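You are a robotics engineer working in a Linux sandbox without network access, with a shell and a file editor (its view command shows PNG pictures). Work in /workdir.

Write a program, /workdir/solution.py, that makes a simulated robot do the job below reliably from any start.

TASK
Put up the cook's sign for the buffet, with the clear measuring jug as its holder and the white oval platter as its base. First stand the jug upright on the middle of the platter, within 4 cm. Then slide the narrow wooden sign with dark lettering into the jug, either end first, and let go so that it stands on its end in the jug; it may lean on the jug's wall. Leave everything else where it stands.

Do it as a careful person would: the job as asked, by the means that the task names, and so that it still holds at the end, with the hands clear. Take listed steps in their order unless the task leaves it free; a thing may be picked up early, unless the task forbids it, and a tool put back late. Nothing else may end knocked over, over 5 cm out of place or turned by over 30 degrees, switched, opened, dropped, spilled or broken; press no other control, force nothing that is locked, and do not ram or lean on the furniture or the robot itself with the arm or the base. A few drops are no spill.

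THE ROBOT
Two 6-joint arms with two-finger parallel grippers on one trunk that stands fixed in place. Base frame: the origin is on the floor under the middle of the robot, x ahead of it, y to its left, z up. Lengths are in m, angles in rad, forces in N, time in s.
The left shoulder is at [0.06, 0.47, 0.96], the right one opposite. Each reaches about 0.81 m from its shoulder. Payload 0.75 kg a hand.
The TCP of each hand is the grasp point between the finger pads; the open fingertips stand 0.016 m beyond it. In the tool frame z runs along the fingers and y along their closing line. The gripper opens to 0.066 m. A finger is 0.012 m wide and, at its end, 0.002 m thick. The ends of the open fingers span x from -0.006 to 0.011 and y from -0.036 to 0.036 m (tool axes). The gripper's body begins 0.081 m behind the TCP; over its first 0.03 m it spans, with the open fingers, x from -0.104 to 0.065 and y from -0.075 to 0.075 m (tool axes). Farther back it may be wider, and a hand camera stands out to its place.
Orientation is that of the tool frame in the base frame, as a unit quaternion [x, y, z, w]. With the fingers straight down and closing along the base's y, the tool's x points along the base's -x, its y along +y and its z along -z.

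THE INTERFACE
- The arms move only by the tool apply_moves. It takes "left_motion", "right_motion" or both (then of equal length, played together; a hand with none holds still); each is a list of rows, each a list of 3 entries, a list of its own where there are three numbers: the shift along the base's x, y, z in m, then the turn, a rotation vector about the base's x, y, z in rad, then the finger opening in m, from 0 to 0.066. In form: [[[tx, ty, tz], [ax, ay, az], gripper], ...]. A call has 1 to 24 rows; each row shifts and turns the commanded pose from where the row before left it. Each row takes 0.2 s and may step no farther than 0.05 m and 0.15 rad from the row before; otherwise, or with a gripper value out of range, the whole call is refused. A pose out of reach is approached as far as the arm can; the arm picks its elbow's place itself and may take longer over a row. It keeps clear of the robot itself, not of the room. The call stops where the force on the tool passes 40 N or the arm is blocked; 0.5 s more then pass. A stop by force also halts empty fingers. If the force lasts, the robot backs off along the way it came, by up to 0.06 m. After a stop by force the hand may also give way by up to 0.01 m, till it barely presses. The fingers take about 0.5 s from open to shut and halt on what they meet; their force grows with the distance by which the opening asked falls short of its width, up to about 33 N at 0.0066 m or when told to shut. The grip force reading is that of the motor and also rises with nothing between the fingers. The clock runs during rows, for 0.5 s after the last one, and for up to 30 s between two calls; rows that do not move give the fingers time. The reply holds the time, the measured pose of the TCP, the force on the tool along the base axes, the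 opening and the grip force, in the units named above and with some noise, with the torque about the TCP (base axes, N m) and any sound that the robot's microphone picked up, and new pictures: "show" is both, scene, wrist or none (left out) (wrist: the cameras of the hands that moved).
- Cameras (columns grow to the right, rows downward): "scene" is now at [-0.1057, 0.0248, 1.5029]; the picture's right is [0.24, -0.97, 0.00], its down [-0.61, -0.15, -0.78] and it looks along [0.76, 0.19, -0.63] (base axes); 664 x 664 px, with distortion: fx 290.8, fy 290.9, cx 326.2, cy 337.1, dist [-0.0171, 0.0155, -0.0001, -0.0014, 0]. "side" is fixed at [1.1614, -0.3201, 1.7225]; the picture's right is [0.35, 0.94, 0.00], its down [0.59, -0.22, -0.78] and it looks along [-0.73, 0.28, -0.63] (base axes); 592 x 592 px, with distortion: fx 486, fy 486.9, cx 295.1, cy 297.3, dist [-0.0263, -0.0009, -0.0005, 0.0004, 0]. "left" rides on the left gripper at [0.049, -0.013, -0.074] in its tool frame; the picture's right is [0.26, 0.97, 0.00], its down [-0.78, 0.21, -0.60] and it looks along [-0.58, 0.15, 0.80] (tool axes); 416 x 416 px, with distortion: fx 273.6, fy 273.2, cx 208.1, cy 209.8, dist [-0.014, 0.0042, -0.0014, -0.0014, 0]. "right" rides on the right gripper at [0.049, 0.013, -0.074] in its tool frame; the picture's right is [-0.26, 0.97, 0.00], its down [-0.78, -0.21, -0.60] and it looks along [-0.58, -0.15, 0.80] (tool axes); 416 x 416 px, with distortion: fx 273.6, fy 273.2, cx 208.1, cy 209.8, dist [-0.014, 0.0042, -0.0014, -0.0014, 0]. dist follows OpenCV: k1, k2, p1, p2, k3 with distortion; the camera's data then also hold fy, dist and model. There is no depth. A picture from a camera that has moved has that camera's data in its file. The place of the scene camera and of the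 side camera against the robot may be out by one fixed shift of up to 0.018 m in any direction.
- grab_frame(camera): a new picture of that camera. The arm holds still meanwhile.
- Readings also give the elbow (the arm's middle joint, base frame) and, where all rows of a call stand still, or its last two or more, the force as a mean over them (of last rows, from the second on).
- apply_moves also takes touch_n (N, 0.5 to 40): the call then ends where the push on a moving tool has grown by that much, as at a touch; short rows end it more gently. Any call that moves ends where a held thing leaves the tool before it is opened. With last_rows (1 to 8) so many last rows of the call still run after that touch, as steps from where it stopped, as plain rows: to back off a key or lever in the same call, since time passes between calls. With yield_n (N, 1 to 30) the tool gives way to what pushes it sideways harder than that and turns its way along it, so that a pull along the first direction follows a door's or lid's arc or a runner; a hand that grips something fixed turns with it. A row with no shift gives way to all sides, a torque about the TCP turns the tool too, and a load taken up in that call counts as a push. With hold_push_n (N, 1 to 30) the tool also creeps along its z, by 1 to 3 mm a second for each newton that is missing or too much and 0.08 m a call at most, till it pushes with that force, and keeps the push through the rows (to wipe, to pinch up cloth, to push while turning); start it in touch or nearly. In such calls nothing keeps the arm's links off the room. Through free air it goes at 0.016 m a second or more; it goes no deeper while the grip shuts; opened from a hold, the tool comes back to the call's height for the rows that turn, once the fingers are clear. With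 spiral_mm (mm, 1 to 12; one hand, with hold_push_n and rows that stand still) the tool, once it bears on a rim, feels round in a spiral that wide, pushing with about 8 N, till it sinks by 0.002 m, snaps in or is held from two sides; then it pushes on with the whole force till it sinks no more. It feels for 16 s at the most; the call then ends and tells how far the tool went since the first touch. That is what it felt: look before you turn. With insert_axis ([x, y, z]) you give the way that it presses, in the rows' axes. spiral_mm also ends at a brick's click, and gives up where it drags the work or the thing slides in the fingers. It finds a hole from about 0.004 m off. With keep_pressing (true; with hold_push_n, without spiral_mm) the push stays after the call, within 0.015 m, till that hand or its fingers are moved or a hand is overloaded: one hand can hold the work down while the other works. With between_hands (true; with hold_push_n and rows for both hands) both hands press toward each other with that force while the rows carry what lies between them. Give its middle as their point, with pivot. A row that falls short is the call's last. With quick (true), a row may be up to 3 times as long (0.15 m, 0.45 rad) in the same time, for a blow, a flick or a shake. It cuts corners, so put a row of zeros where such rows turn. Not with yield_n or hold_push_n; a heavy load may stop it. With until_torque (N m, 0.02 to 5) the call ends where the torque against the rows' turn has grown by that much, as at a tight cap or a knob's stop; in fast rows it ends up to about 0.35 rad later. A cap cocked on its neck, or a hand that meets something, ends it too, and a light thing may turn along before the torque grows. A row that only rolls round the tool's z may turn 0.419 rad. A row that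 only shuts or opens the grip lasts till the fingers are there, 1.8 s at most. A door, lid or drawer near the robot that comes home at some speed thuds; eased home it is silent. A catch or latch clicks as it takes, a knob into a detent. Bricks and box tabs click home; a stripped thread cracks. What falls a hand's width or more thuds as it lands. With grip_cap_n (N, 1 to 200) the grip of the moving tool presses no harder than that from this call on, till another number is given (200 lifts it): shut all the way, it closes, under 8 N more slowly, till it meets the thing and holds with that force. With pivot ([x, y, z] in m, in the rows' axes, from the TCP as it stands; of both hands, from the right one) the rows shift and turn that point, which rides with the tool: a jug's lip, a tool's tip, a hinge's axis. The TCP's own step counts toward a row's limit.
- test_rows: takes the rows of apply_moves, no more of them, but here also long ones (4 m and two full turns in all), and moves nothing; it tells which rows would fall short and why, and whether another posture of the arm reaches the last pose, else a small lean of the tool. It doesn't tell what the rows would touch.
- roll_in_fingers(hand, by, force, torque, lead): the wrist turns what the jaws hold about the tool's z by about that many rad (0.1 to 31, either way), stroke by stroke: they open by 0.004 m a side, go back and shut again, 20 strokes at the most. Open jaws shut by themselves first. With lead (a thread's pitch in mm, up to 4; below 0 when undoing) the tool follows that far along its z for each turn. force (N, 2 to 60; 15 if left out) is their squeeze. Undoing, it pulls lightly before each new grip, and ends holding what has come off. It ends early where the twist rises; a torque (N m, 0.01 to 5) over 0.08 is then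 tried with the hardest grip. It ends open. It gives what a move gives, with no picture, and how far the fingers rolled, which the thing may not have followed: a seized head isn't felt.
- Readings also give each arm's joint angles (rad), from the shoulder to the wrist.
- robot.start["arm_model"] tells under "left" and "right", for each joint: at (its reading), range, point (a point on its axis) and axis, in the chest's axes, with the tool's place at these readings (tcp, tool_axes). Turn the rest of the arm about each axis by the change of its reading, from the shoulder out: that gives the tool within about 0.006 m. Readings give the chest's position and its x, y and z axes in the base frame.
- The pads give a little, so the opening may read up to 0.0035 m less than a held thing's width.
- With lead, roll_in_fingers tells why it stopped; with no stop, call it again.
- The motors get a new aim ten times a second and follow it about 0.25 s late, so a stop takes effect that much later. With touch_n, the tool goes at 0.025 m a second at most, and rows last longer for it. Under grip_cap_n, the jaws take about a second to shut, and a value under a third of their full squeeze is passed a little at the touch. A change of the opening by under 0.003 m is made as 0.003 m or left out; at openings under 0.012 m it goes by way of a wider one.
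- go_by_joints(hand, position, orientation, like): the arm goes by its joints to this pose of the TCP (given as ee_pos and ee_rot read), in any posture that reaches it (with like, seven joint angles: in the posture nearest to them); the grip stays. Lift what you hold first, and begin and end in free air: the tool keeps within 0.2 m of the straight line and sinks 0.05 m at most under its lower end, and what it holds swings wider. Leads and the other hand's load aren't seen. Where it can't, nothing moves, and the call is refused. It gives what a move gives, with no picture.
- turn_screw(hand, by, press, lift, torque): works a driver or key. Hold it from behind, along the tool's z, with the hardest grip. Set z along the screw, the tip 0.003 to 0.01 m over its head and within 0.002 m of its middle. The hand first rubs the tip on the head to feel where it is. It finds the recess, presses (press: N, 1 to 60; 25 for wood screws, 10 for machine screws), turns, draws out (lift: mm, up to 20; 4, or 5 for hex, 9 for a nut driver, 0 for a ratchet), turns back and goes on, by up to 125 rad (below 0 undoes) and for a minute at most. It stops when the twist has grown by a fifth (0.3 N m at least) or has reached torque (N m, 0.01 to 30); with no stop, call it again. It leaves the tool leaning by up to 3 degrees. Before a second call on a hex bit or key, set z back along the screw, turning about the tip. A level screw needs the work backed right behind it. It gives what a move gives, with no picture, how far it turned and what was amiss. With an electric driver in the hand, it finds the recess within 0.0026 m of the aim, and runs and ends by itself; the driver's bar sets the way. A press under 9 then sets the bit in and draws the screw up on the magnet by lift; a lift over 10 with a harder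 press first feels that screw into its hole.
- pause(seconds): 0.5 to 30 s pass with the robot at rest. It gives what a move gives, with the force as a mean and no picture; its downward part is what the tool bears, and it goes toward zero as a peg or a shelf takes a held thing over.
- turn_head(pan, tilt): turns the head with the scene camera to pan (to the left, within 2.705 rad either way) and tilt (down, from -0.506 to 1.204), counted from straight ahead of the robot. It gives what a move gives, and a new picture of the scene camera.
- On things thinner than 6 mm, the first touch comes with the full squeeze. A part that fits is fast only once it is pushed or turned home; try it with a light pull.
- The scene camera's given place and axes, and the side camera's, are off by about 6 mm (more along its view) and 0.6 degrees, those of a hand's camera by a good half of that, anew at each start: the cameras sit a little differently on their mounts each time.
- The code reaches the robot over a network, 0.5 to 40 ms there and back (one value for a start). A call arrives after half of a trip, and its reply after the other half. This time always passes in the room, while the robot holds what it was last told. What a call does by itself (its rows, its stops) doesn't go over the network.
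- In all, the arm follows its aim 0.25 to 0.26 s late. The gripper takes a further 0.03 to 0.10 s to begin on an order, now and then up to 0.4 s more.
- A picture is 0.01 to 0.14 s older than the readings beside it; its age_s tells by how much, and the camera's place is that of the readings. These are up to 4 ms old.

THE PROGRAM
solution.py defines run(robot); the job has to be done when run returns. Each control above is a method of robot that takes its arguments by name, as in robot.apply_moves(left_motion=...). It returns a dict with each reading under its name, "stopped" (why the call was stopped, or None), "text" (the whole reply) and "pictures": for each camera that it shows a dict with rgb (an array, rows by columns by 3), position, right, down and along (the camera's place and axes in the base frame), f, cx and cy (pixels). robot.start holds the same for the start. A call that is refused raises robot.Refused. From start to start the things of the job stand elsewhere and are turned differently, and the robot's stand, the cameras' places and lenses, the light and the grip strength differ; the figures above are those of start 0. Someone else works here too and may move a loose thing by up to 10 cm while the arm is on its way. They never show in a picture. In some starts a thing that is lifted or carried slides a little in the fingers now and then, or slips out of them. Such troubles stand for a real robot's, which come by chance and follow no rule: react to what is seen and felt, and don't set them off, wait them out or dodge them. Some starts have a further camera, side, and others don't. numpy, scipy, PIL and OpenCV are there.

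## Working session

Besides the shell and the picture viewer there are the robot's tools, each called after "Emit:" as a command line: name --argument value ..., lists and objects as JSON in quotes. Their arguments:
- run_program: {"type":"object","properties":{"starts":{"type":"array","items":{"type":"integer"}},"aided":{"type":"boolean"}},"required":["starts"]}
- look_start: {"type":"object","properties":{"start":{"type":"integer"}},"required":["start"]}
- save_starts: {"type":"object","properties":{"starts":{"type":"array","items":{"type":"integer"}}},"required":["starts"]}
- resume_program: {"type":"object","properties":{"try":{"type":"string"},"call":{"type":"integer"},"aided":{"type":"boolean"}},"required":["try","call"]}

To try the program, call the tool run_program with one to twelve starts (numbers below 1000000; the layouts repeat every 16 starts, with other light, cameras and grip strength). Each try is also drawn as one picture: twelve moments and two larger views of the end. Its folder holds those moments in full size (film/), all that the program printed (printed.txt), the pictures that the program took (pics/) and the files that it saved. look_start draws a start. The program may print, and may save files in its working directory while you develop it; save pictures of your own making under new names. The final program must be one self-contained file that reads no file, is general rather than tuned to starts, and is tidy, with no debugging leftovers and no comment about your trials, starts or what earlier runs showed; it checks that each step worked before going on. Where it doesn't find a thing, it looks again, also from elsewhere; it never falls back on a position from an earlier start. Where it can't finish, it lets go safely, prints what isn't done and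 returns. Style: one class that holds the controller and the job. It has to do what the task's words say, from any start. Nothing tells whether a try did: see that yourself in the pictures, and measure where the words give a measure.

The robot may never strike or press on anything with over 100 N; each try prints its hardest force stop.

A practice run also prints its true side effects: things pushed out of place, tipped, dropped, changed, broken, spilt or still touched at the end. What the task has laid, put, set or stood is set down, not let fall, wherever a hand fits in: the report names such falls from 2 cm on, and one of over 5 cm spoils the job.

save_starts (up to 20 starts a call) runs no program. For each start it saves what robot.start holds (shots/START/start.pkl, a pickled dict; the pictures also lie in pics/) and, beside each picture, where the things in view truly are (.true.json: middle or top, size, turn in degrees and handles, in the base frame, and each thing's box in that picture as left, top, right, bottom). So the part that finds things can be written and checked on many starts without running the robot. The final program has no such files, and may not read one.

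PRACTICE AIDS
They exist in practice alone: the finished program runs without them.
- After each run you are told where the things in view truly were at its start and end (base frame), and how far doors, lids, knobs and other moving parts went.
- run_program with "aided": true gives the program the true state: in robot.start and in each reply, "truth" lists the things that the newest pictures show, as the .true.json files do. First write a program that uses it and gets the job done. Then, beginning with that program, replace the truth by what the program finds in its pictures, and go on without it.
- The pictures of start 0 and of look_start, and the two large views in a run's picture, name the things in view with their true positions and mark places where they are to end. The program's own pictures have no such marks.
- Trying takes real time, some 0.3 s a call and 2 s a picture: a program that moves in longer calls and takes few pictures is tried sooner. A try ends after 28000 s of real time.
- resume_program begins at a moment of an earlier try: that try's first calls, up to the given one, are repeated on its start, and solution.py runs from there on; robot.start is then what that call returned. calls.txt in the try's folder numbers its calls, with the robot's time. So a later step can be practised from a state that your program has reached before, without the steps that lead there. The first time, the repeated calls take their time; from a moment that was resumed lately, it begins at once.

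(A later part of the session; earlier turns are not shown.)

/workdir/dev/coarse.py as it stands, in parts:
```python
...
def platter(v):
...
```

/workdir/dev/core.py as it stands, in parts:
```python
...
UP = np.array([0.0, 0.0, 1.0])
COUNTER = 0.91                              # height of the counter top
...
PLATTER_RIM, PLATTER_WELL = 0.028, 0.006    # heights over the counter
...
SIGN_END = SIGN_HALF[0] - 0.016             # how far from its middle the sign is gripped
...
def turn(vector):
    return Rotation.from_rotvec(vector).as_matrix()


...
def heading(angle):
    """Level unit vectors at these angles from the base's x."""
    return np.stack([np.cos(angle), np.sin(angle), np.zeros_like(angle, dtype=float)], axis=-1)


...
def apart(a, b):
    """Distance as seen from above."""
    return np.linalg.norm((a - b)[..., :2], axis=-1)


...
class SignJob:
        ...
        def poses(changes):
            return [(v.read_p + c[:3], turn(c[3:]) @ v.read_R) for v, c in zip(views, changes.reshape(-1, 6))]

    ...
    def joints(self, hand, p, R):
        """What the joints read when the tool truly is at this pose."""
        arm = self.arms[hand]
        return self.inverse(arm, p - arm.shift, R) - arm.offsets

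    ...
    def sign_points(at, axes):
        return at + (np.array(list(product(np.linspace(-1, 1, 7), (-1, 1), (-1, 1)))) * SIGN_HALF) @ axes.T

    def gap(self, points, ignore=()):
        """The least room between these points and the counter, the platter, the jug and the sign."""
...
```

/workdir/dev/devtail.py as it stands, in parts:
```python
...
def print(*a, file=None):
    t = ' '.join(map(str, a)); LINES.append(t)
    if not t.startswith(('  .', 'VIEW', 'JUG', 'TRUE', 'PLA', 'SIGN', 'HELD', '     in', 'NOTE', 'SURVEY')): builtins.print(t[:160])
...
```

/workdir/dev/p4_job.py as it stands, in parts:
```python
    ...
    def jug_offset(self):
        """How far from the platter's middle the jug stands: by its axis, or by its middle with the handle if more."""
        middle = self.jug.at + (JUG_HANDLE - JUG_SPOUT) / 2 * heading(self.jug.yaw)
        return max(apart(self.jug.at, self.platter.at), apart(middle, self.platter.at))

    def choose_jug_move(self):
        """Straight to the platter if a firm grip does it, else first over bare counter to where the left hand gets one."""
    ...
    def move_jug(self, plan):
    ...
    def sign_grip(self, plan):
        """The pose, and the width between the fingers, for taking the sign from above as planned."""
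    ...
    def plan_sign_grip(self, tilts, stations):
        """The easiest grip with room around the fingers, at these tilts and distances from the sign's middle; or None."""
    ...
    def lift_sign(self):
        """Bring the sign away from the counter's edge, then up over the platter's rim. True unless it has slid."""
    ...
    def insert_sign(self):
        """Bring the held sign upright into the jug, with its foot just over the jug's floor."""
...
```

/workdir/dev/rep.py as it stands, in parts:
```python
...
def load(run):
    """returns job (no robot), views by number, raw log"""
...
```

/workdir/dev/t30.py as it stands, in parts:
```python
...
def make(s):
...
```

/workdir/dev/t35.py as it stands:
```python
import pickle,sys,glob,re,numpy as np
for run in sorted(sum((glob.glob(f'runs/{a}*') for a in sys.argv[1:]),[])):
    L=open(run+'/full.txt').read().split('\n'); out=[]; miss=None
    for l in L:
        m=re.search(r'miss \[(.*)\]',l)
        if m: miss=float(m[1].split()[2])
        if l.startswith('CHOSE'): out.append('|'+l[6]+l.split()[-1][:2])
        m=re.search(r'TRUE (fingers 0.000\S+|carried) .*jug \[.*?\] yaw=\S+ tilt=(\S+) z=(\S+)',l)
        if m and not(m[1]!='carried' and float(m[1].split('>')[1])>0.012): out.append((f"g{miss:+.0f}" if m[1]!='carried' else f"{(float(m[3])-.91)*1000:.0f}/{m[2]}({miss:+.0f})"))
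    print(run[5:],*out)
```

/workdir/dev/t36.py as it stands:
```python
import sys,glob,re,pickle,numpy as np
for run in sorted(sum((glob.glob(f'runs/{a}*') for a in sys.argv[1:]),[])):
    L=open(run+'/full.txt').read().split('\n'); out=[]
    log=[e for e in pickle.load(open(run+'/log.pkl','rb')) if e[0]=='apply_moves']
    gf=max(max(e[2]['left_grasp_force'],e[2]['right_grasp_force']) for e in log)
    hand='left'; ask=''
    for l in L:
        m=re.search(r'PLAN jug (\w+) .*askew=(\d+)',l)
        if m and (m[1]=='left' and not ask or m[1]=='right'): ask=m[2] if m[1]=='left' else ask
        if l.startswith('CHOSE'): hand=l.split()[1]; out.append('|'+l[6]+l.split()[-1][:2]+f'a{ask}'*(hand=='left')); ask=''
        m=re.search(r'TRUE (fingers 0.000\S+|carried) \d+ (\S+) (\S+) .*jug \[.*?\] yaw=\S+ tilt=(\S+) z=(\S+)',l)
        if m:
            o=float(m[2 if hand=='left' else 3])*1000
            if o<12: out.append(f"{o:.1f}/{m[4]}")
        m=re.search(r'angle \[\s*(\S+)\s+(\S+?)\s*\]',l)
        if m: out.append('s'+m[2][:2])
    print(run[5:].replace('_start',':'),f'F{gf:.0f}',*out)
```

Emit:
run_program --starts '[133,139,140,141,142,143,135,137]' --aided true

```text
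start 133: the program ran to its end; ended at 186 s after 137 calls; force stops 0; side effects: none; picture: runs/024_start133/film.png
truly, at the start (base frame, m): measuring jug middle [0.406, -0.117, 0.982], turned -117.0 degrees; serving platter middle [0.578, 0.336, 0.924], turned 97.0 degrees; wooden sign middle [0.358, 0.196, 0.932], turned -62.0 degrees; dial middle [0.62, -0.46, 0.958], turned to 0.0 degrees (shut 0.0, open 355.0); kitchen timer middle [0.62, -0.46, 0.927], turned -105.0 degrees
truly, at the end (base frame, m): measuring jug middle [0.59, 0.323, 0.989], turned -57.0 degrees; serving platter middle [0.578, 0.336, 0.924], turned 97.0 degrees; wooden sign middle [0.576, 0.332, 1.005], turned 93.0 degrees; dial middle [0.62, -0.46, 0.958], turned to 0.0 degrees (shut 0.0, open 355.0); kitchen timer middle [0.62, -0.46, 0.927], turned -105.0 degrees
truly, parts that move: dial turns from 0 (shut) to 355 (open) degrees: 0 at the start, 0 to 0 on the way, 0 at the end; top linen unit drawer slides from 0 (shut) to 495 (open) mm: 0 at the start, 0 to 0 on the way, 0 at the end; tongs lock ring slides from 0 (shut) to 13 (open) mm: -0 at the start, -0 to -0 on the way, -0 at the end; second linen unit drawer slides from 0 (shut) to 495 (open) mm: 0 at the start, 0 to 0 on the way, 0 at the end; pan unit drawer slides from 0 (shut) to 495 (open) mm: 0 at the start, 0 to 0 on the way, 0 at the end; heat dial turns from 0 (shut) to 220 (open) degrees: 40 at the start, 40 to 40 on the way, 40 at the end
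CHOSE right [ 0.35 -0.02  0.91] 27
Trouble: the jug is no longer where it was
CHOSE right [ 0.35 -0.02  0.91] 27
CHOSE left [0.576 0.34  0.916] 27
INJECT at row 22 [0.476 0.128 1.074]
Done.
cpu 32.485004833

start 139: the program ran to its end; ended at 237 s after 159 calls; force stops 0; side effects: none; picture: runs/024_start139/film.png
truly, at the start (base frame, m): measuring jug middle [0.488, -0.233, 0.982], turned -117.0 degrees; serving platter middle [0.513, 0.105, 0.924], turned -80.0 degrees; wooden sign middle [0.268, 0.156, 0.932], turned -84.0 degrees; dial middle [0.57, -0.61, 0.958], turned to 0.0 degrees (shut 0.0, open 355.0); sauce bowl middle [0.59, -0.4, 0.933], turned -90.0 degrees; kitchen timer middle [0.57, -0.61, 0.927], turned -105.0 degrees; green tomato slice middle [0.6, 0.559, 0.92], turned 98.0 degrees; green tomato slice middle [0.593, 0.644, 0.92], turned 145.0 degrees; sauce spoon middle [0.61, -0.5, 0.919], turned 3.0 degrees; top linen unit drawer middle [0.505, -0.334, 0.78], slid to 0.0 (shut 0.0, open 0.495)
truly, at the end (base frame, m): measuring jug middle [0.518, 0.088, 0.989], turned -79.0 degrees; serving platter middle [0.513, 0.105, 0.924], turned -80.0 degrees; wooden sign middle [0.519, 0.104, 1.005], turned 120.0 degrees; dial middle [0.57, -0.61, 0.958], turned to 0.0 degrees (shut 0.0, open 355.0); sauce bowl middle [0.59, -0.4, 0.933], turned -90.0 degrees; kitchen timer middle [0.57, -0.61, 0.927], turned -105.0 degrees; green tomato slice middle [0.6, 0.559, 0.92], turned 98.0 degrees; green tomato slice middle [0.593, 0.644, 0.92], turned 145.0 degrees; sauce spoon middle [0.61, -0.5, 0.919], turned 3.0 degrees
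truly, parts that move: dial turns from 0 (shut) to 355 (open) degrees: 0 at the start, 0 to 0 on the way, 0 at the end; top linen unit drawer slides from 0 (shut) to 495 (open) mm: 0 at the start, 0 to 0 on the way, 0 at the end; ketchup bottle flip lid turns from 0 (shut) to 150 (open) degrees: -0 at the start, -0 to -0 on the way, -0 at the end; tongs lock ring slides from 0 (shut) to 13 (open) mm: -0 at the start, -0 to -0 on the way, -0 at the end; heat dial turns from 0 (shut) to 220 (open) degrees: 40 at the start, 40 to 40 on the way, 40 at the end; pan unit drawer slides from 0 (shut) to 495 (open) mm: 0 at the start, 0 to 0 on the way, 0 at the end
CHOSE right [ 0.35 -0.02  0.91] 27
Trouble: the jug is no longer where it was
CHOSE right [ 0.35 -0.02  0.91] 27
CHOSE left [0.512 0.112 0.916] 27
Trouble: the jug has slid in the fingers
CHOSE left [0.512 0.112 0.916] 27
INJECT at row 30 [0.375 0.031 1.074]
Done.
cpu 49.840178328

start 140: the program ran to its end; ended at 183 s after 134 calls; force stops 0; side effects: none; picture: runs/024_start140/film.png
truly, at the start (base frame, m): measuring jug middle [0.471, -0.111, 0.982], turned -140.0 degrees; serving platter middle [0.64, 0.385, 0.924], turned -90.0 degrees; wooden sign middle [0.437, 0.362, 0.932], turned 70.0 degrees; dial middle [0.67, -0.41, 0.958], turned to 0.0 degrees (shut 0.0, open 355.0); kitchen timer middle [0.67, -0.41, 0.927], turned -105.0 degrees
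truly, at the end (base frame, m): measuring jug middle [0.639, 0.383, 0.989], turned -140.0 degrees; serving platter middle [0.64, 0.385, 0.924], turned -90.0 degrees; wooden sign middle [0.649, 0.393, 1.005], turned 34.0 degrees; dial middle [0.67, -0.41, 0.958], turned to 0.0 degrees (shut 0.0, open 355.0); kitchen timer middle [0.67, -0.41, 0.927], turned -105.0 degrees
truly, parts that move: dial turns from 0 (shut) to 355 (open) degrees: 0 at the start, 0 to 0 on the way, 0 at the end; top linen unit drawer slides from 0 (shut) to 495 (open) mm: 0 at the start, 0 to 0 on the way, 0 at the end; tongs lock ring slides from 0 (shut) to 13 (open) mm: -0 at the start, -0 to -0 on the way, -0 at the end; ketchup bottle flip lid turns from 0 (shut) to 150 (open) degrees: -0 at the start, -0 to -0 on the way, -0 at the end; second linen unit drawer slides from 0 (shut) to 495 (open) mm: 0 at the start, 0 to 0 on the way, 0 at the end; pan unit drawer slides from 0 (shut) to 495 (open) mm: 0 at the start, 0 to 0 on the way, 0 at the end; heat dial turns from 0 (shut) to 220 (open) degrees: 40 at the start, 40 to 40 on the way, 40 at the end
CHOSE right [0.41 0.02 0.91] 27
CHOSE left [0.64  0.388 0.916] 27
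INJECT at row 18 [0.444 0.178 1.068]
Trouble: the jug slipped out of the left hand
CHOSE left [0.64  0.388 0.916] 27
Done.
cpu 36.360373127

start 141: the program ran to its end; ended at 157 s after 110 calls; force stops 0; side effects: none; picture: runs/024_start141/film.png
truly, at the start (base frame, m): measuring jug middle [0.366, -0.126, 0.982], turned 100.0 degrees; serving platter middle [0.498, 0.233, 0.924], turned -88.0 degrees; wooden sign middle [0.306, 0.143, 0.932], turned -103.0 degrees; dial middle [0.57, -0.51, 0.958], turned to 0.0 degrees (shut 0.0, open 355.0); kitchen timer middle [0.57, -0.51, 0.927], turned -105.0 degrees; sauce bowl middle [0.59, -0.3, 0.933], turned -90.0 degrees; sauce spoon middle [0.61, -0.4, 0.919], turned 3.0 degrees; green tomato slice middle [0.6, 0.659, 0.92], turned 98.0 degrees; pan unit drawer middle [0.506, 0.37, 0.786], slid to 0.0 (shut 0.0, open 0.495)
truly, at the end (base frame, m): measuring jug middle [0.5, 0.233, 0.989], turned 118.0 degrees; serving platter middle [0.498, 0.233, 0.924], turned -88.0 degrees; wooden sign middle [0.504, 0.22, 1.005], turned -53.0 degrees; dial middle [0.57, -0.51, 0.958], turned to 0.0 degrees (shut 0.0, open 355.0); kitchen timer middle [0.57, -0.51, 0.927], turned -105.0 degrees; sauce bowl middle [0.59, -0.3, 0.933], turned -90.0 degrees; green tomato slice middle [0.6, 0.659, 0.92], turned 98.0 degrees; sauce spoon middle [0.61, -0.4, 0.919], turned 3.0 degrees; pan unit drawer middle [0.506, 0.37, 0.786], slid to 0.0 (shut 0.0, open 0.495)
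truly, parts that move: dial turns from 0 (shut) to 355 (open) degrees: 0 at the start, 0 to 0 on the way, 0 at the end; pan unit drawer slides from 0 (shut) to 495 (open) mm: 0 at the start, 0 to 0 on the way, 0 at the end; top linen unit drawer slides from 0 (shut) to 495 (open) mm: 0 at the start, 0 to 0 on the way, 0 at the end; ketchup bottle flip lid turns from 0 (shut) to 150 (open) degrees: -0 at the start, -0 to -0 on the way, -0 at the end; tongs lock ring slides from 0 (shut) to 13 (open) mm: -0 at the start, -0 to -0 on the way, -0 at the end; second linen unit drawer slides from 0 (shut) to 495 (open) mm: 0 at the start, 0 to 0 on the way, 0 at the end; heat dial turns from 0 (shut) to 220 (open) degrees: 40 at the start, 40 to 40 on the way, 40 at the end
CHOSE right [0.4  0.01 0.91] 27
CHOSE left [0.5   0.228 0.916] 27
Done.
cpu 30.948077827000002

start 142: the program ran to its end; ended at 159 s after 113 calls; force stops 0; side effects: none; picture: runs/024_start142/film.png
truly, at the start (base frame, m): measuring jug middle [0.458, -0.131, 0.982], turned -175.0 degrees; serving platter middle [0.57, 0.17, 0.924], turned -90.0 degrees; wooden sign middle [0.373, 0.195, 0.932], turned -104.0 degrees; dial middle [0.62, -0.56, 0.958], turned to 0.0 degrees (shut 0.0, open 355.0); kitchen timer middle [0.62, -0.56, 0.927], turned -105.0 degrees; sauce bowl middle [0.64, -0.35, 0.933], turned -90.0 degrees; green tomato slice middle [0.65, 0.609, 0.92], turned 98.0 degrees
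truly, at the end (base frame, m): measuring jug middle [0.573, 0.174, 0.989], turned -166.0 degrees; serving platter middle [0.57, 0.17, 0.924], turned -90.0 degrees; wooden sign middle [0.594, 0.176, 1.005], turned 31.0 degrees; dial middle [0.62, -0.56, 0.958], turned to 0.0 degrees (shut 0.0, open 355.0); kitchen timer middle [0.62, -0.56, 0.927], turned -105.0 degrees; sauce bowl middle [0.64, -0.35, 0.933], turned -90.0 degrees; green tomato slice middle [0.65, 0.609, 0.92], turned 98.0 degrees
truly, parts that move: dial turns from 0 (shut) to 355 (open) degrees: 0 at the start, 0 to 0 on the way, 0 at the end; top linen unit drawer slides from 0 (shut) to 495 (open) mm: 0 at the start, 0 to 0 on the way, 0 at the end; tongs lock ring slides from 0 (shut) to 13 (open) mm: -0 at the start, -0 to -0 on the way, -0 at the end; ketchup bottle flip lid turns from 0 (shut) to 150 (open) degrees: -0 at the start, -0 to -0 on the way, -0 at the end; second linen unit drawer slides from 0 (shut) to 495 (open) mm: 0 at the start, 0 to 0 on the way, 0 at the end; pan unit drawer slides from 0 (shut) to 495 (open) mm: 0 at the start, 0 to 0 on the way, 0 at the end; heat dial turns from 0 (shut) to 220 (open) degrees: 40 at the start, 40 to 40 on the way, 40 at the end
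CHOSE right [ 0.36 -0.01  0.91] 27
CHOSE left [0.576 0.172 0.916] 27
INJECT at row 15 [0.481 0.148 1.071]
Done.
cpu 33.265169240000006

start 143: the program ran to its end; ended at 292 s after 195 calls; force stops 0; side effects: none; picture: runs/024_start143/film.png
truly, at the start (base frame, m): measuring jug middle [0.382, -0.151, 0.982], turned 107.0 degrees; serving platter middle [0.555, 0.303, 0.924], turned -92.0 degrees; wooden sign middle [0.312, 0.176, 0.932], turned -70.0 degrees; dial middle [0.57, -0.51, 0.958], turned to 0.0 degrees (shut 0.0, open 355.0); kitchen timer middle [0.57, -0.51, 0.927], turned -105.0 degrees; sauce bowl middle [0.59, -0.3, 0.933], turned -90.0 degrees; sauce spoon middle [0.61, -0.4, 0.919], turned 3.0 degrees; green tomato slice middle [0.6, 0.659, 0.92], turned 98.0 degrees; pan unit drawer middle [0.506, 0.37, 0.786], slid to 0.0 (shut 0.0, open 0.495)
truly, at the end (base frame, m): measuring jug middle [0.562, 0.301, 0.989], turned 103.0 degrees; serving platter middle [0.555, 0.303, 0.924], turned -92.0 degrees; wooden sign middle [0.563, 0.291, 1.005], turned -73.0 degrees; dial middle [0.57, -0.51, 0.958], turned to 0.0 degrees (shut 0.0, open 355.0); kitchen timer middle [0.57, -0.51, 0.927], turned -105.0 degrees; sauce bowl middle [0.59, -0.3, 0.933], turned -90.0 degrees; sauce spoon middle [0.61, -0.4, 0.919], turned 3.0 degrees; green tomato slice middle [0.6, 0.659, 0.92], turned 98.0 degrees; pan unit drawer middle [0.506, 0.37, 0.786], slid to 0.0 (shut 0.0, open 0.495)
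truly, parts that move: dial turns from 0 (shut) to 355 (open) degrees: 0 at the start, 0 to 0 on the way, 0 at the end; pan unit drawer slides from 0 (shut) to 495 (open) mm: 0 at the start, 0 to 0 on the way, 0 at the end; ketchup bottle flip lid turns from 0 (shut) to 150 (open) degrees: -0 at the start, -0 to -0 on the way, -0 at the end; top linen unit drawer slides from 0 (shut) to 495 (open) mm: 0 at the start, 0 to 0 on the way, 0 at the end; tongs lock ring slides from 0 (shut) to 13 (open) mm: -0 at the start, -0 to -0 on the way, -0 at the end; second linen unit drawer slides from 0 (shut) to 495 (open) mm: 0 at the start, 0 to 0 on the way, 0 at the end; heat dial turns from 0 (shut) to 220 (open) degrees: 40 at the start, 40 to 40 on the way, 40 at the end
CHOSE right [ 0.33 -0.03  0.91] 27
CHOSE left [0.56  0.308 0.916] 27
INJECT at row 4 [ 0.291 -0.024  1.041]
Trouble: the jug has slid in the fingers
CHOSE left [0.56  0.308 0.916] 27
Trouble: the jug has slid in the fingers
CHOSE left [0.56  0.308 0.916] 27
LAY BACK
Done.
cpu 58.948233523

start 135: the program ran to its end; ended at 144 s after 105 calls; force stops 0; side effects: none; picture: runs/024_start135/film.png
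truly, at the start (base frame, m): measuring jug middle [0.574, 0.002, 0.982], turned 42.0 degrees; serving platter middle [0.604, 0.323, 0.924], turned 81.0 degrees; wooden sign middle [0.381, 0.374, 0.932], turned 81.0 degrees; dial middle [0.67, -0.41, 0.958], turned to 0.0 degrees (shut 0.0, open 355.0); kitchen timer middle [0.67, -0.41, 0.927], turned -105.0 degrees
truly, at the end (base frame, m): measuring jug middle [0.625, 0.33, 0.989], turned 48.0 degrees; serving platter middle [0.604, 0.323, 0.924], turned 81.0 degrees; wooden sign middle [0.603, 0.316, 1.005], turned 109.0 degrees; dial middle [0.67, -0.41, 0.958], turned to 0.0 degrees (shut 0.0, open 355.0); kitchen timer middle [0.67, -0.41, 0.927], turned -105.0 degrees
truly, parts that move: dial turns from 0 (shut) to 355 (open) degrees: 0 at the start, 0 to 0 on the way, 0 at the end; ketchup bottle flip lid turns from 0 (shut) to 150 (open) degrees: -0 at the start, -0 to -0 on the way, -0 at the end; top linen unit drawer slides from 0 (shut) to 495 (open) mm: 0 at the start, 0 to 0 on the way, 0 at the end; tongs lock ring slides from 0 (shut) to 13 (open) mm: -0 at the start, -0 to -0 on the way, -0 at the end; pan unit drawer slides from 0 (shut) to 495 (open) mm: 0 at the start, 0 to 0 on the way, 0 at the end; heat dial turns from 0 (shut) to 220 (open) degrees: 40 at the start, 40 to 40 on the way, 40 at the end; second linen unit drawer slides from 0 (shut) to 495 (open) mm: 0 at the start, 0 to 0 on the way, 0 at the end
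CHOSE left pull 3.480630808526468 [ 0.323 -0.91  -0.259]
CHOSE left [0.604 0.324 0.916] 27
INJECT at row 28 [0.593 0.377 1.043]
Done.
cpu 28.312279433

start 137: the program ran to its end; ended at 173 s after 127 calls; force stops 0; side effects: none; picture: runs/024_start137/film.png
truly, at the start (base frame, m): measuring jug middle [0.423, -0.077, 0.982], turned 123.0 degrees; serving platter middle [0.546, 0.401, 0.924], turned 95.0 degrees; wooden sign middle [0.36, 0.297, 0.932], turned 101.0 degrees; dial middle [0.62, -0.36, 0.958], turned to 0.0 degrees (shut 0.0, open 355.0); kitchen timer middle [0.62, -0.36, 0.927], turned -105.0 degrees
truly, at the end (base frame, m): measuring jug middle [0.561, 0.403, 0.989], turned -126.0 degrees; serving platter middle [0.546, 0.401, 0.924], turned 95.0 degrees; wooden sign middle [0.57, 0.414, 1.005], turned -126.0 degrees; dial middle [0.62, -0.36, 0.958], turned to 0.0 degrees (shut 0.0, open 355.0); kitchen timer middle [0.62, -0.36, 0.927], turned -105.0 degrees
truly, parts that move: dial turns from 0 (shut) to 355 (open) degrees: 0 at the start, 0 to 0 on the way, 0 at the end; top linen unit drawer slides from 0 (shut) to 495 (open) mm: 0 at the start, 0 to 0 on the way, 0 at the end; ketchup bottle flip lid turns from 0 (shut) to 150 (open) degrees: -0 at the start, -0 to -0 on the way, -0 at the end; second linen unit drawer slides from 0 (shut) to 495 (open) mm: 0 at the start, 0 to 0 on the way, 0 at the end; tongs lock ring slides from 0 (shut) to 13 (open) mm: -0 at the start, -0 to -0 on the way, -0 at the end; pan unit drawer slides from 0 (shut) to 495 (open) mm: 0 at the start, 0 to 0 on the way, 0 at the end; heat dial turns from 0 (shut) to 220 (open) degrees: 40 at the start, 40 to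 40 on the way, 40 at the end
CHOSE right [0.38 0.   0.91] 27
Trouble: the jug is no longer where it was
CHOSE right [0.38 0.   0.91] 27
CHOSE left [0.552 0.4   0.916] 27
INJECT at row 23 [0.495 0.294 1.069]
Done.
cpu 32.599837629
```

```bash
cd /workdir && python3 dev/t35.py 024; python3 dev/t36.py 024
```

```text
024_start133 |r27 |r27 g-2 14/1(-5) |l27 g-2 10/0(-6) 45/5(+1) 23/6(-0) 23/5(+1)
024_start135 |l-0 g+1 |l27 g-2 10/0(-9) 55/1(-1) 32/1(-4) 32/1(-2)
024_start137 |r27 |r27 g-2 13/0(-5) |l27 g-2 17/2(-1) 26/2(-2) 42/2(-4) 41/2(-1)
024_start139 |r27 |r27 g-2 28/2(+1) 8/4(-5) |l27 g-1 |l27 g+1 60/2(+5) 35/2(-3)
024_start140 |r27 g-3 17/1(-3) |l27 g+1 6/5(-3) |l27 g-2 55/3(-2) 38/2(-3) 33/2(-2)
024_start141 |r27 g-2 14/1(-3) |l27 g-3 54/2(+1) 31/2(-0) 30/2(-1)
024_start142 |r27 g-2 -9/11(-6) |l27 g+1 9/1(-5) 25/2(+2) 13/4(-4) 14/4(-2)
024_start143 |r27 g+0 14/1(-2) |l27 g-3 -6/6(+2) |l27 g-2 |l27 g-3 16/1(-6) 58/1(-1) 43/2(+1) 37/1(-0)
024:133 F24 |r27 |r27 7.2/1 7.2/1 |l27a8 7.9/0 7.8/0 2.8/5 2.8/6 2.8/5 s55 s54 s53
024:135 F34 |l-0a40 9.8/2 |l27a17 7.0/1 7.0/0 7.0/1 7.0/1 7.0/1 s54 s51 s52
024:137 F21 |r27 |r27 7.4/0 7.4/0 |l27a16 7.8/2 7.7/2 3.5/2 3.5/2 3.5/2 s52 s51 s52
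024:139 F34 |r27 |r27 6.8/1 6.8/2 5.8/4 |l27a6 6.8/2 |l27a2 7.2/2 6.8/2 3.2/2 s55 s55 s56
024:140 F33 |r27 7.2/1 7.2/1 |l27a26 7.0/4 6.6/5 |l27a13 7.4/1 7.0/3 7.0/2 7.0/2 s54 s52 s52
024:141 F34 |r27 7.3/2 7.3/1 |l27a6 6.8/2 6.8/2 6.8/2 6.8/2 s55 s53 s55
024:142 F34 |r27 7.8/1 5.4/11 |l27a12 7.2/2 7.2/1 5.1/2 4.8/4 4.8/4 s54 s52 s52
024:143 F34 |r27 6.8/2 6.8/1 |l27a21 7.6/1 3.4/6 |l27a11 7.2/1 |l27a11 6.8/2 6.8/1 6.8/1 6.8/2 6.8/1 s55 s55 s54 s52
```

```bash
cd /workdir && cat > dev/t38.py <<'E'
from t30 import *
import collections
rows=[];stands=[]
for s in range(16):
    th={o['name']:o for f in glob.glob(f'/workdir/shots/{s}/pics/*.true.json') for o in json.load(open(f))['things']}
    ref=[th[n]['centre'] for n in ('kitchen timer',) if n in th]
    off=np.array(ref[0][:2])-(0.67,-0.41) if ref else np.array([0.05,-0.05])
    stands.append(off)
    rows.append([*(np.array(th[n]['centre'][:2])-off) for n in ()] if 0 else np.concatenate([np.append(np.array(th[n]['centre'][:2])-off,th[n]['yaw']) for n in ('serving platter','measuring jug','wooden sign')]))
rows=np.array(rows); np.set_printoptions(precision=3,suppress=True,linewidth=150)
print(np.column_stack([stands,rows]))
E
python3 dev/t38.py 2>&1 | tail -20; sed -n 26,45p dev/t30.py
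```

```text
  File "/workdir/dev/t38.py", line 9
    rows.append([*(np.array(th[n]['centre'][:2])-off) for n in ()] if 0 else np.concatenate([np.append(np.array(th[n]['centre'][:2])-off,th[n]['yaw']) for n in ('serving platter','measuring jug','wooden sign')]))
                 ^^^^^^^^^^^^^^^^^^^^^^^^^^^^^^^^^^^^
SyntaxError: iterable unpacking cannot be used in comprehension
    for rnd in range(3):
        plan=job.choose_jug_move(); arm=job.arms[plan.hand]; legs=[]
        def take(plan): arm.load=Thing(name='jug',trail=[],at=job.jug.at,direction=plan.direction,handle=job.jug.yaw-plan.direction)
        def glide(hand,poses,pace=0):
            if pace!=0.025: return
            legs.append((len(poses),min(job.joints(hand,*p)[2]-arm.straight for p in poses)))
            for p,R in poses:
                d=azimuth(R[:,2]); foot=p-job.pinch(np.zeros(3),d,plan.side,plan.tilt)[0]; h=foot[2]-COUNTER
                col=(255,150,0) if h<0.012 else (0,180,255) if h<0.03 else (0,0,255) if h<0.05 else (200,0,200)
                cv2.circle(im,P(foot),int(JUG_FOOT*420),col,1,cv2.LINE_AA); cv2.circle(im,P(foot+0.0935*heading(d+arm.load.handle)),2,col,-1)
        if hasattr(plan,'pull'):
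            job.jug.at=job.jug.at+plan.pull[-1][0]-plan.pull[0][0]; txt.append(plan.hand[0]+'pull'); cv2.circle(im,P(job.jug.at),20,(0,0,0)); continue
        job.take_jug=take; job.glide=glide; job.watch_platter=job.put_down=lambda h:None; job.reach=lambda *a:None
        job.move_jug(plan); txt.append(f"{plan.hand[0]}{np.degrees(plan.tilt):.0f} "+' '.join(f"{n}/{c:.1f}" for n,c in legs))
        if job.jug_offset()<0.031: break
    print(s,txt,f"{job.jug_offset():.3f} {time.time()-t:.1f}s",flush=True); cv2.putText(im,str(s),(3,14),0,0.5,(0,0,0),1); ims.append(im)
  cv2.imwrite('/workdir/lay.png',np.vstack([np.hstack(ims[i:i+4]) for i in range(0,16,4)]))
```

```bash
cd /workdir && sed -i 's/\[\*(np.array(th\[n\]\[.centre.\]\[:2\])-off) for n in ()\] if 0 else //' dev/t38.py && python3 dev/t38.py 2>&1 | tail -20
```

```text
[[   0.       0.       0.62     0.32   -90.       0.527   -0.018  -97.       0.429    0.228  113.   ]
 [   0.       0.       0.62     0.32   -90.       0.429    0.027  -16.       0.389    0.325  110.   ]
 [  -0.1     -0.1      0.62     0.32   -90.       0.635    0.002 -111.       0.394    0.349 -118.   ]
 [   0.05    -0.05     0.63     0.335  -86.       0.42    -0.109 -131.       0.398    0.187   93.   ]
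 [  -0.05    -0.05     0.601    0.402  100.       0.6      0.042   66.       0.409    0.236   89.   ]
 [  -0.05    -0.05     0.628    0.386   97.       0.456   -0.067 -117.       0.408    0.246  -62.   ]
 [   0.       0.05     0.579    0.285   94.       0.452   -0.08    45.       0.377    0.299 -117.   ]
 [   0.       0.       0.604    0.323   81.       0.574    0.002   42.       0.381    0.374   81.   ]
 [   0.      -0.05     0.596    0.317   92.       0.44    -0.068  127.       0.388    0.264  -56.   ]
 [  -0.05     0.05     0.596    0.351   95.       0.473   -0.127  123.       0.41     0.247  101.   ]
 [   0.      -0.1      0.639    0.308  -91.       0.422   -0.127 -121.       0.475    0.219   84.   ]
 [  -0.1     -0.2      0.613    0.305  -80.       0.588   -0.033 -117.       0.368    0.356  -84.   ]
 [   0.       0.       0.64     0.385  -90.       0.471   -0.111 -140.       0.437    0.362   70.   ]
 [  -0.1     -0.1      0.598    0.333  -88.       0.466   -0.026  100.       0.406    0.243 -103.   ]
 [  -0.05    -0.15     0.62     0.32   -90.       0.508    0.019 -175.       0.423    0.345 -104.   ]
 [  -0.1     -0.1      0.655    0.403  -92.       0.482   -0.051  107.       0.412    0.276  -70.   ]]
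```

```bash
cd /workdir && cat > dev/t39.py <<'E'
# planning on random arrangements in the range of the layouts
from t30 import *
import collections,copy
ST=[(0,0),(0,0),(-.1,-.1),(.05,-.05),(-.05,-.05),(-.05,-.05),(0,.05),(0,0),(0,-.05),(-.05,.05),(0,-.1),(-.1,-.2),(0,0),(-.1,-.1),(-.05,-.15),(-.1,-.1)]
rng=np.random.default_rng(int(sys.argv[1])); res=collections.Counter(); jobs=[make(s) for s in range(16)]
for n in range(int(sys.argv[2])):
    s=rng.integers(16); job=copy.copy(jobs[s]); o=np.array(ST[s]); L,R_=job.arms['left'].shoulder,job.arms['right'].shoulder
    while True:
        job.platter=Thing(at=np.append(o+rng.uniform((.57,.27),(.67,.41)),COUNTER+PLATTER_WELL),yaw=np.radians(rng.uniform(78,102))); job.jug=job.sign=None
        sign=Thing(at=np.append(o+rng.uniform((.36,.17),(.48,.39)),COUNTER+0.0225),R=turn(np.radians(rng.uniform(55,125))*UP))
        jug=Thing(at=np.append(o+rng.uniform((.41,-.14),(.64,.05)),COUNTER),yaw=rng.uniform(-np.pi,np.pi))
        if job.gap(job.sign_points(sign.at,sign.R),['counter'])<0.015: continue
        job.sign=sign
        if job.gap(np.array([jug.at+r*heading(a) for a in np.arange(0,6.3,.3) for r in [0.06]]+[jug.at+0.1*heading(jug.yaw)])+0.01*UP,['counter'])<0.02: continue
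        if apart(job.platter.at,L)<0.67 and min(apart(jug.at,L),apart(jug.at,R_))<0.71: break
    job.jug=jug; job.sign_home=sign; txt=[]; worst=[0]; cur=[None]
    desc=f"{s} P{job.platter.at[:2].round(2)} J{jug.at[:2].round(2)} {np.degrees(jug.yaw):.0f} dl={apart(jug.at,L):.2f} dr={apart(jug.at,R_):.2f} S{sign.at[:2].round(2)}"
    def glide(hand,poses,*a):
        cur[0]=poses[-1]; arm=job.arms[hand]
        for p in poses:
            q=job.joints(hand,*p); room=np.minimum(q-arm.limits[:,0],arm.limits[:,1]-q).min()
            if room<0.05 or q[2]-arm.straight<0.25 or q[4]<0.12: worst.append((hand[0],arm.load and arm.load.name,round(room,2),round(q[2]-arm.straight,2),round(q[4],2)))
    job.glide=job.reach=glide; job.watch_platter=job.put_down=lambda h:None; job.sag=lambda h:0; job.check_held_sign=job.check_jug_stayed=lambda:None; job.pose=lambda h:cur[0]
    def take(plan): job.arms[plan.hand].load=Thing(name='jug',trail=[],at=job.jug.at,direction=plan.direction,handle=job.jug.yaw-plan.direction)
    job.take_jug=take
    try:
        for rnd in range(5):
            plan=job.choose_jug_move()
            if hasattr(plan,'pull'): job.jug.at=job.jug.at+plan.pull[-1][0]-plan.pull[0][0]; txt.append(plan.hand[0]+'pull'); continue
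            job.move_jug(plan); txt.append(f"{plan.hand[0]}{np.degrees(plan.tilt):.0f}")
            if job.jug_offset()<0.031: break
        else: raise RuntimeError('loop')
        plan=job.plan_sign_grip(np.radians([25,35,45]),[SIGN_END])
        if plan is None: raise RuntimeError('no end grip')
        grip,width=job.sign_grip(plan); p,R=grip; cur[0]=grip
        job.arms['left'].load=Thing(name='sign',trail=[grip],at=R.T@(sign.at-p)*(1,0,1),R=R.T@sign.R*(-plan.end,-plan.end,1)); job.sign=None
        job.lift_sign(); job.insert_sign(); out='ok' if len(worst)==1 else 'tight'
    except RuntimeError as e: out=str(e)
    res[out]+=1; res['moves%d'%len(txt)]+=1; res['tilt>=45']+=any(t[1:].isdigit() and int(t[1:])>=45 for t in txt)
    if out!='ok' or len(txt)>3: print(desc,txt,out,worst[1:2],flush=True)
print(res)
E
(python3 dev/t39.py 1 150 > /tmp/a.txt 2>&1 &) ; python3 dev/t39.py 2 150 > /tmp/b.txt 2>&1; sleep 15; cat /tmp/a.txt /tmp/b.txt | sed 's/np.float64//g' | cut -c1-190
```

```text
3 P[0.66 0.29] J[ 0.64 -0.08] 130 dl=0.80 dr=0.70 S[0.44 0.24] ['lpull', 'rpull', 'lpull', 'l35'] ok []
Counter({'ok': 150, 'moves2': 125, 'moves1': 18, 'tilt>=45': 8, 'moves3': 6, 'moves4': 1})
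3 P[0.7  0.28] J[ 0.66 -0.1 ] 135 dl=0.83 dr=0.71 S[0.43 0.3 ] ['rpull', 'lpull', 'lpull', 'l40'] ok []
3 P[0.64 0.33] J[ 0.49 -0.04] -155 dl=0.67 dr=0.61 S[0.49 0.14] ['r27', 'l35'] no end grip [('l', 'jug', (0.16), (0.0), (1.55))]
3 P[0.7  0.36] J[ 0.46 -0.1 ] 75 dl=0.70 dr=0.54 S[0.47 0.23] ['r27', 'lpull', 'l27', 'l35'] ok []
Counter({'ok': 149, 'moves2': 116, 'moves1': 20, 'moves3': 12, 'tilt>=45': 7, 'moves4': 2, 'no end grip': 1})
```

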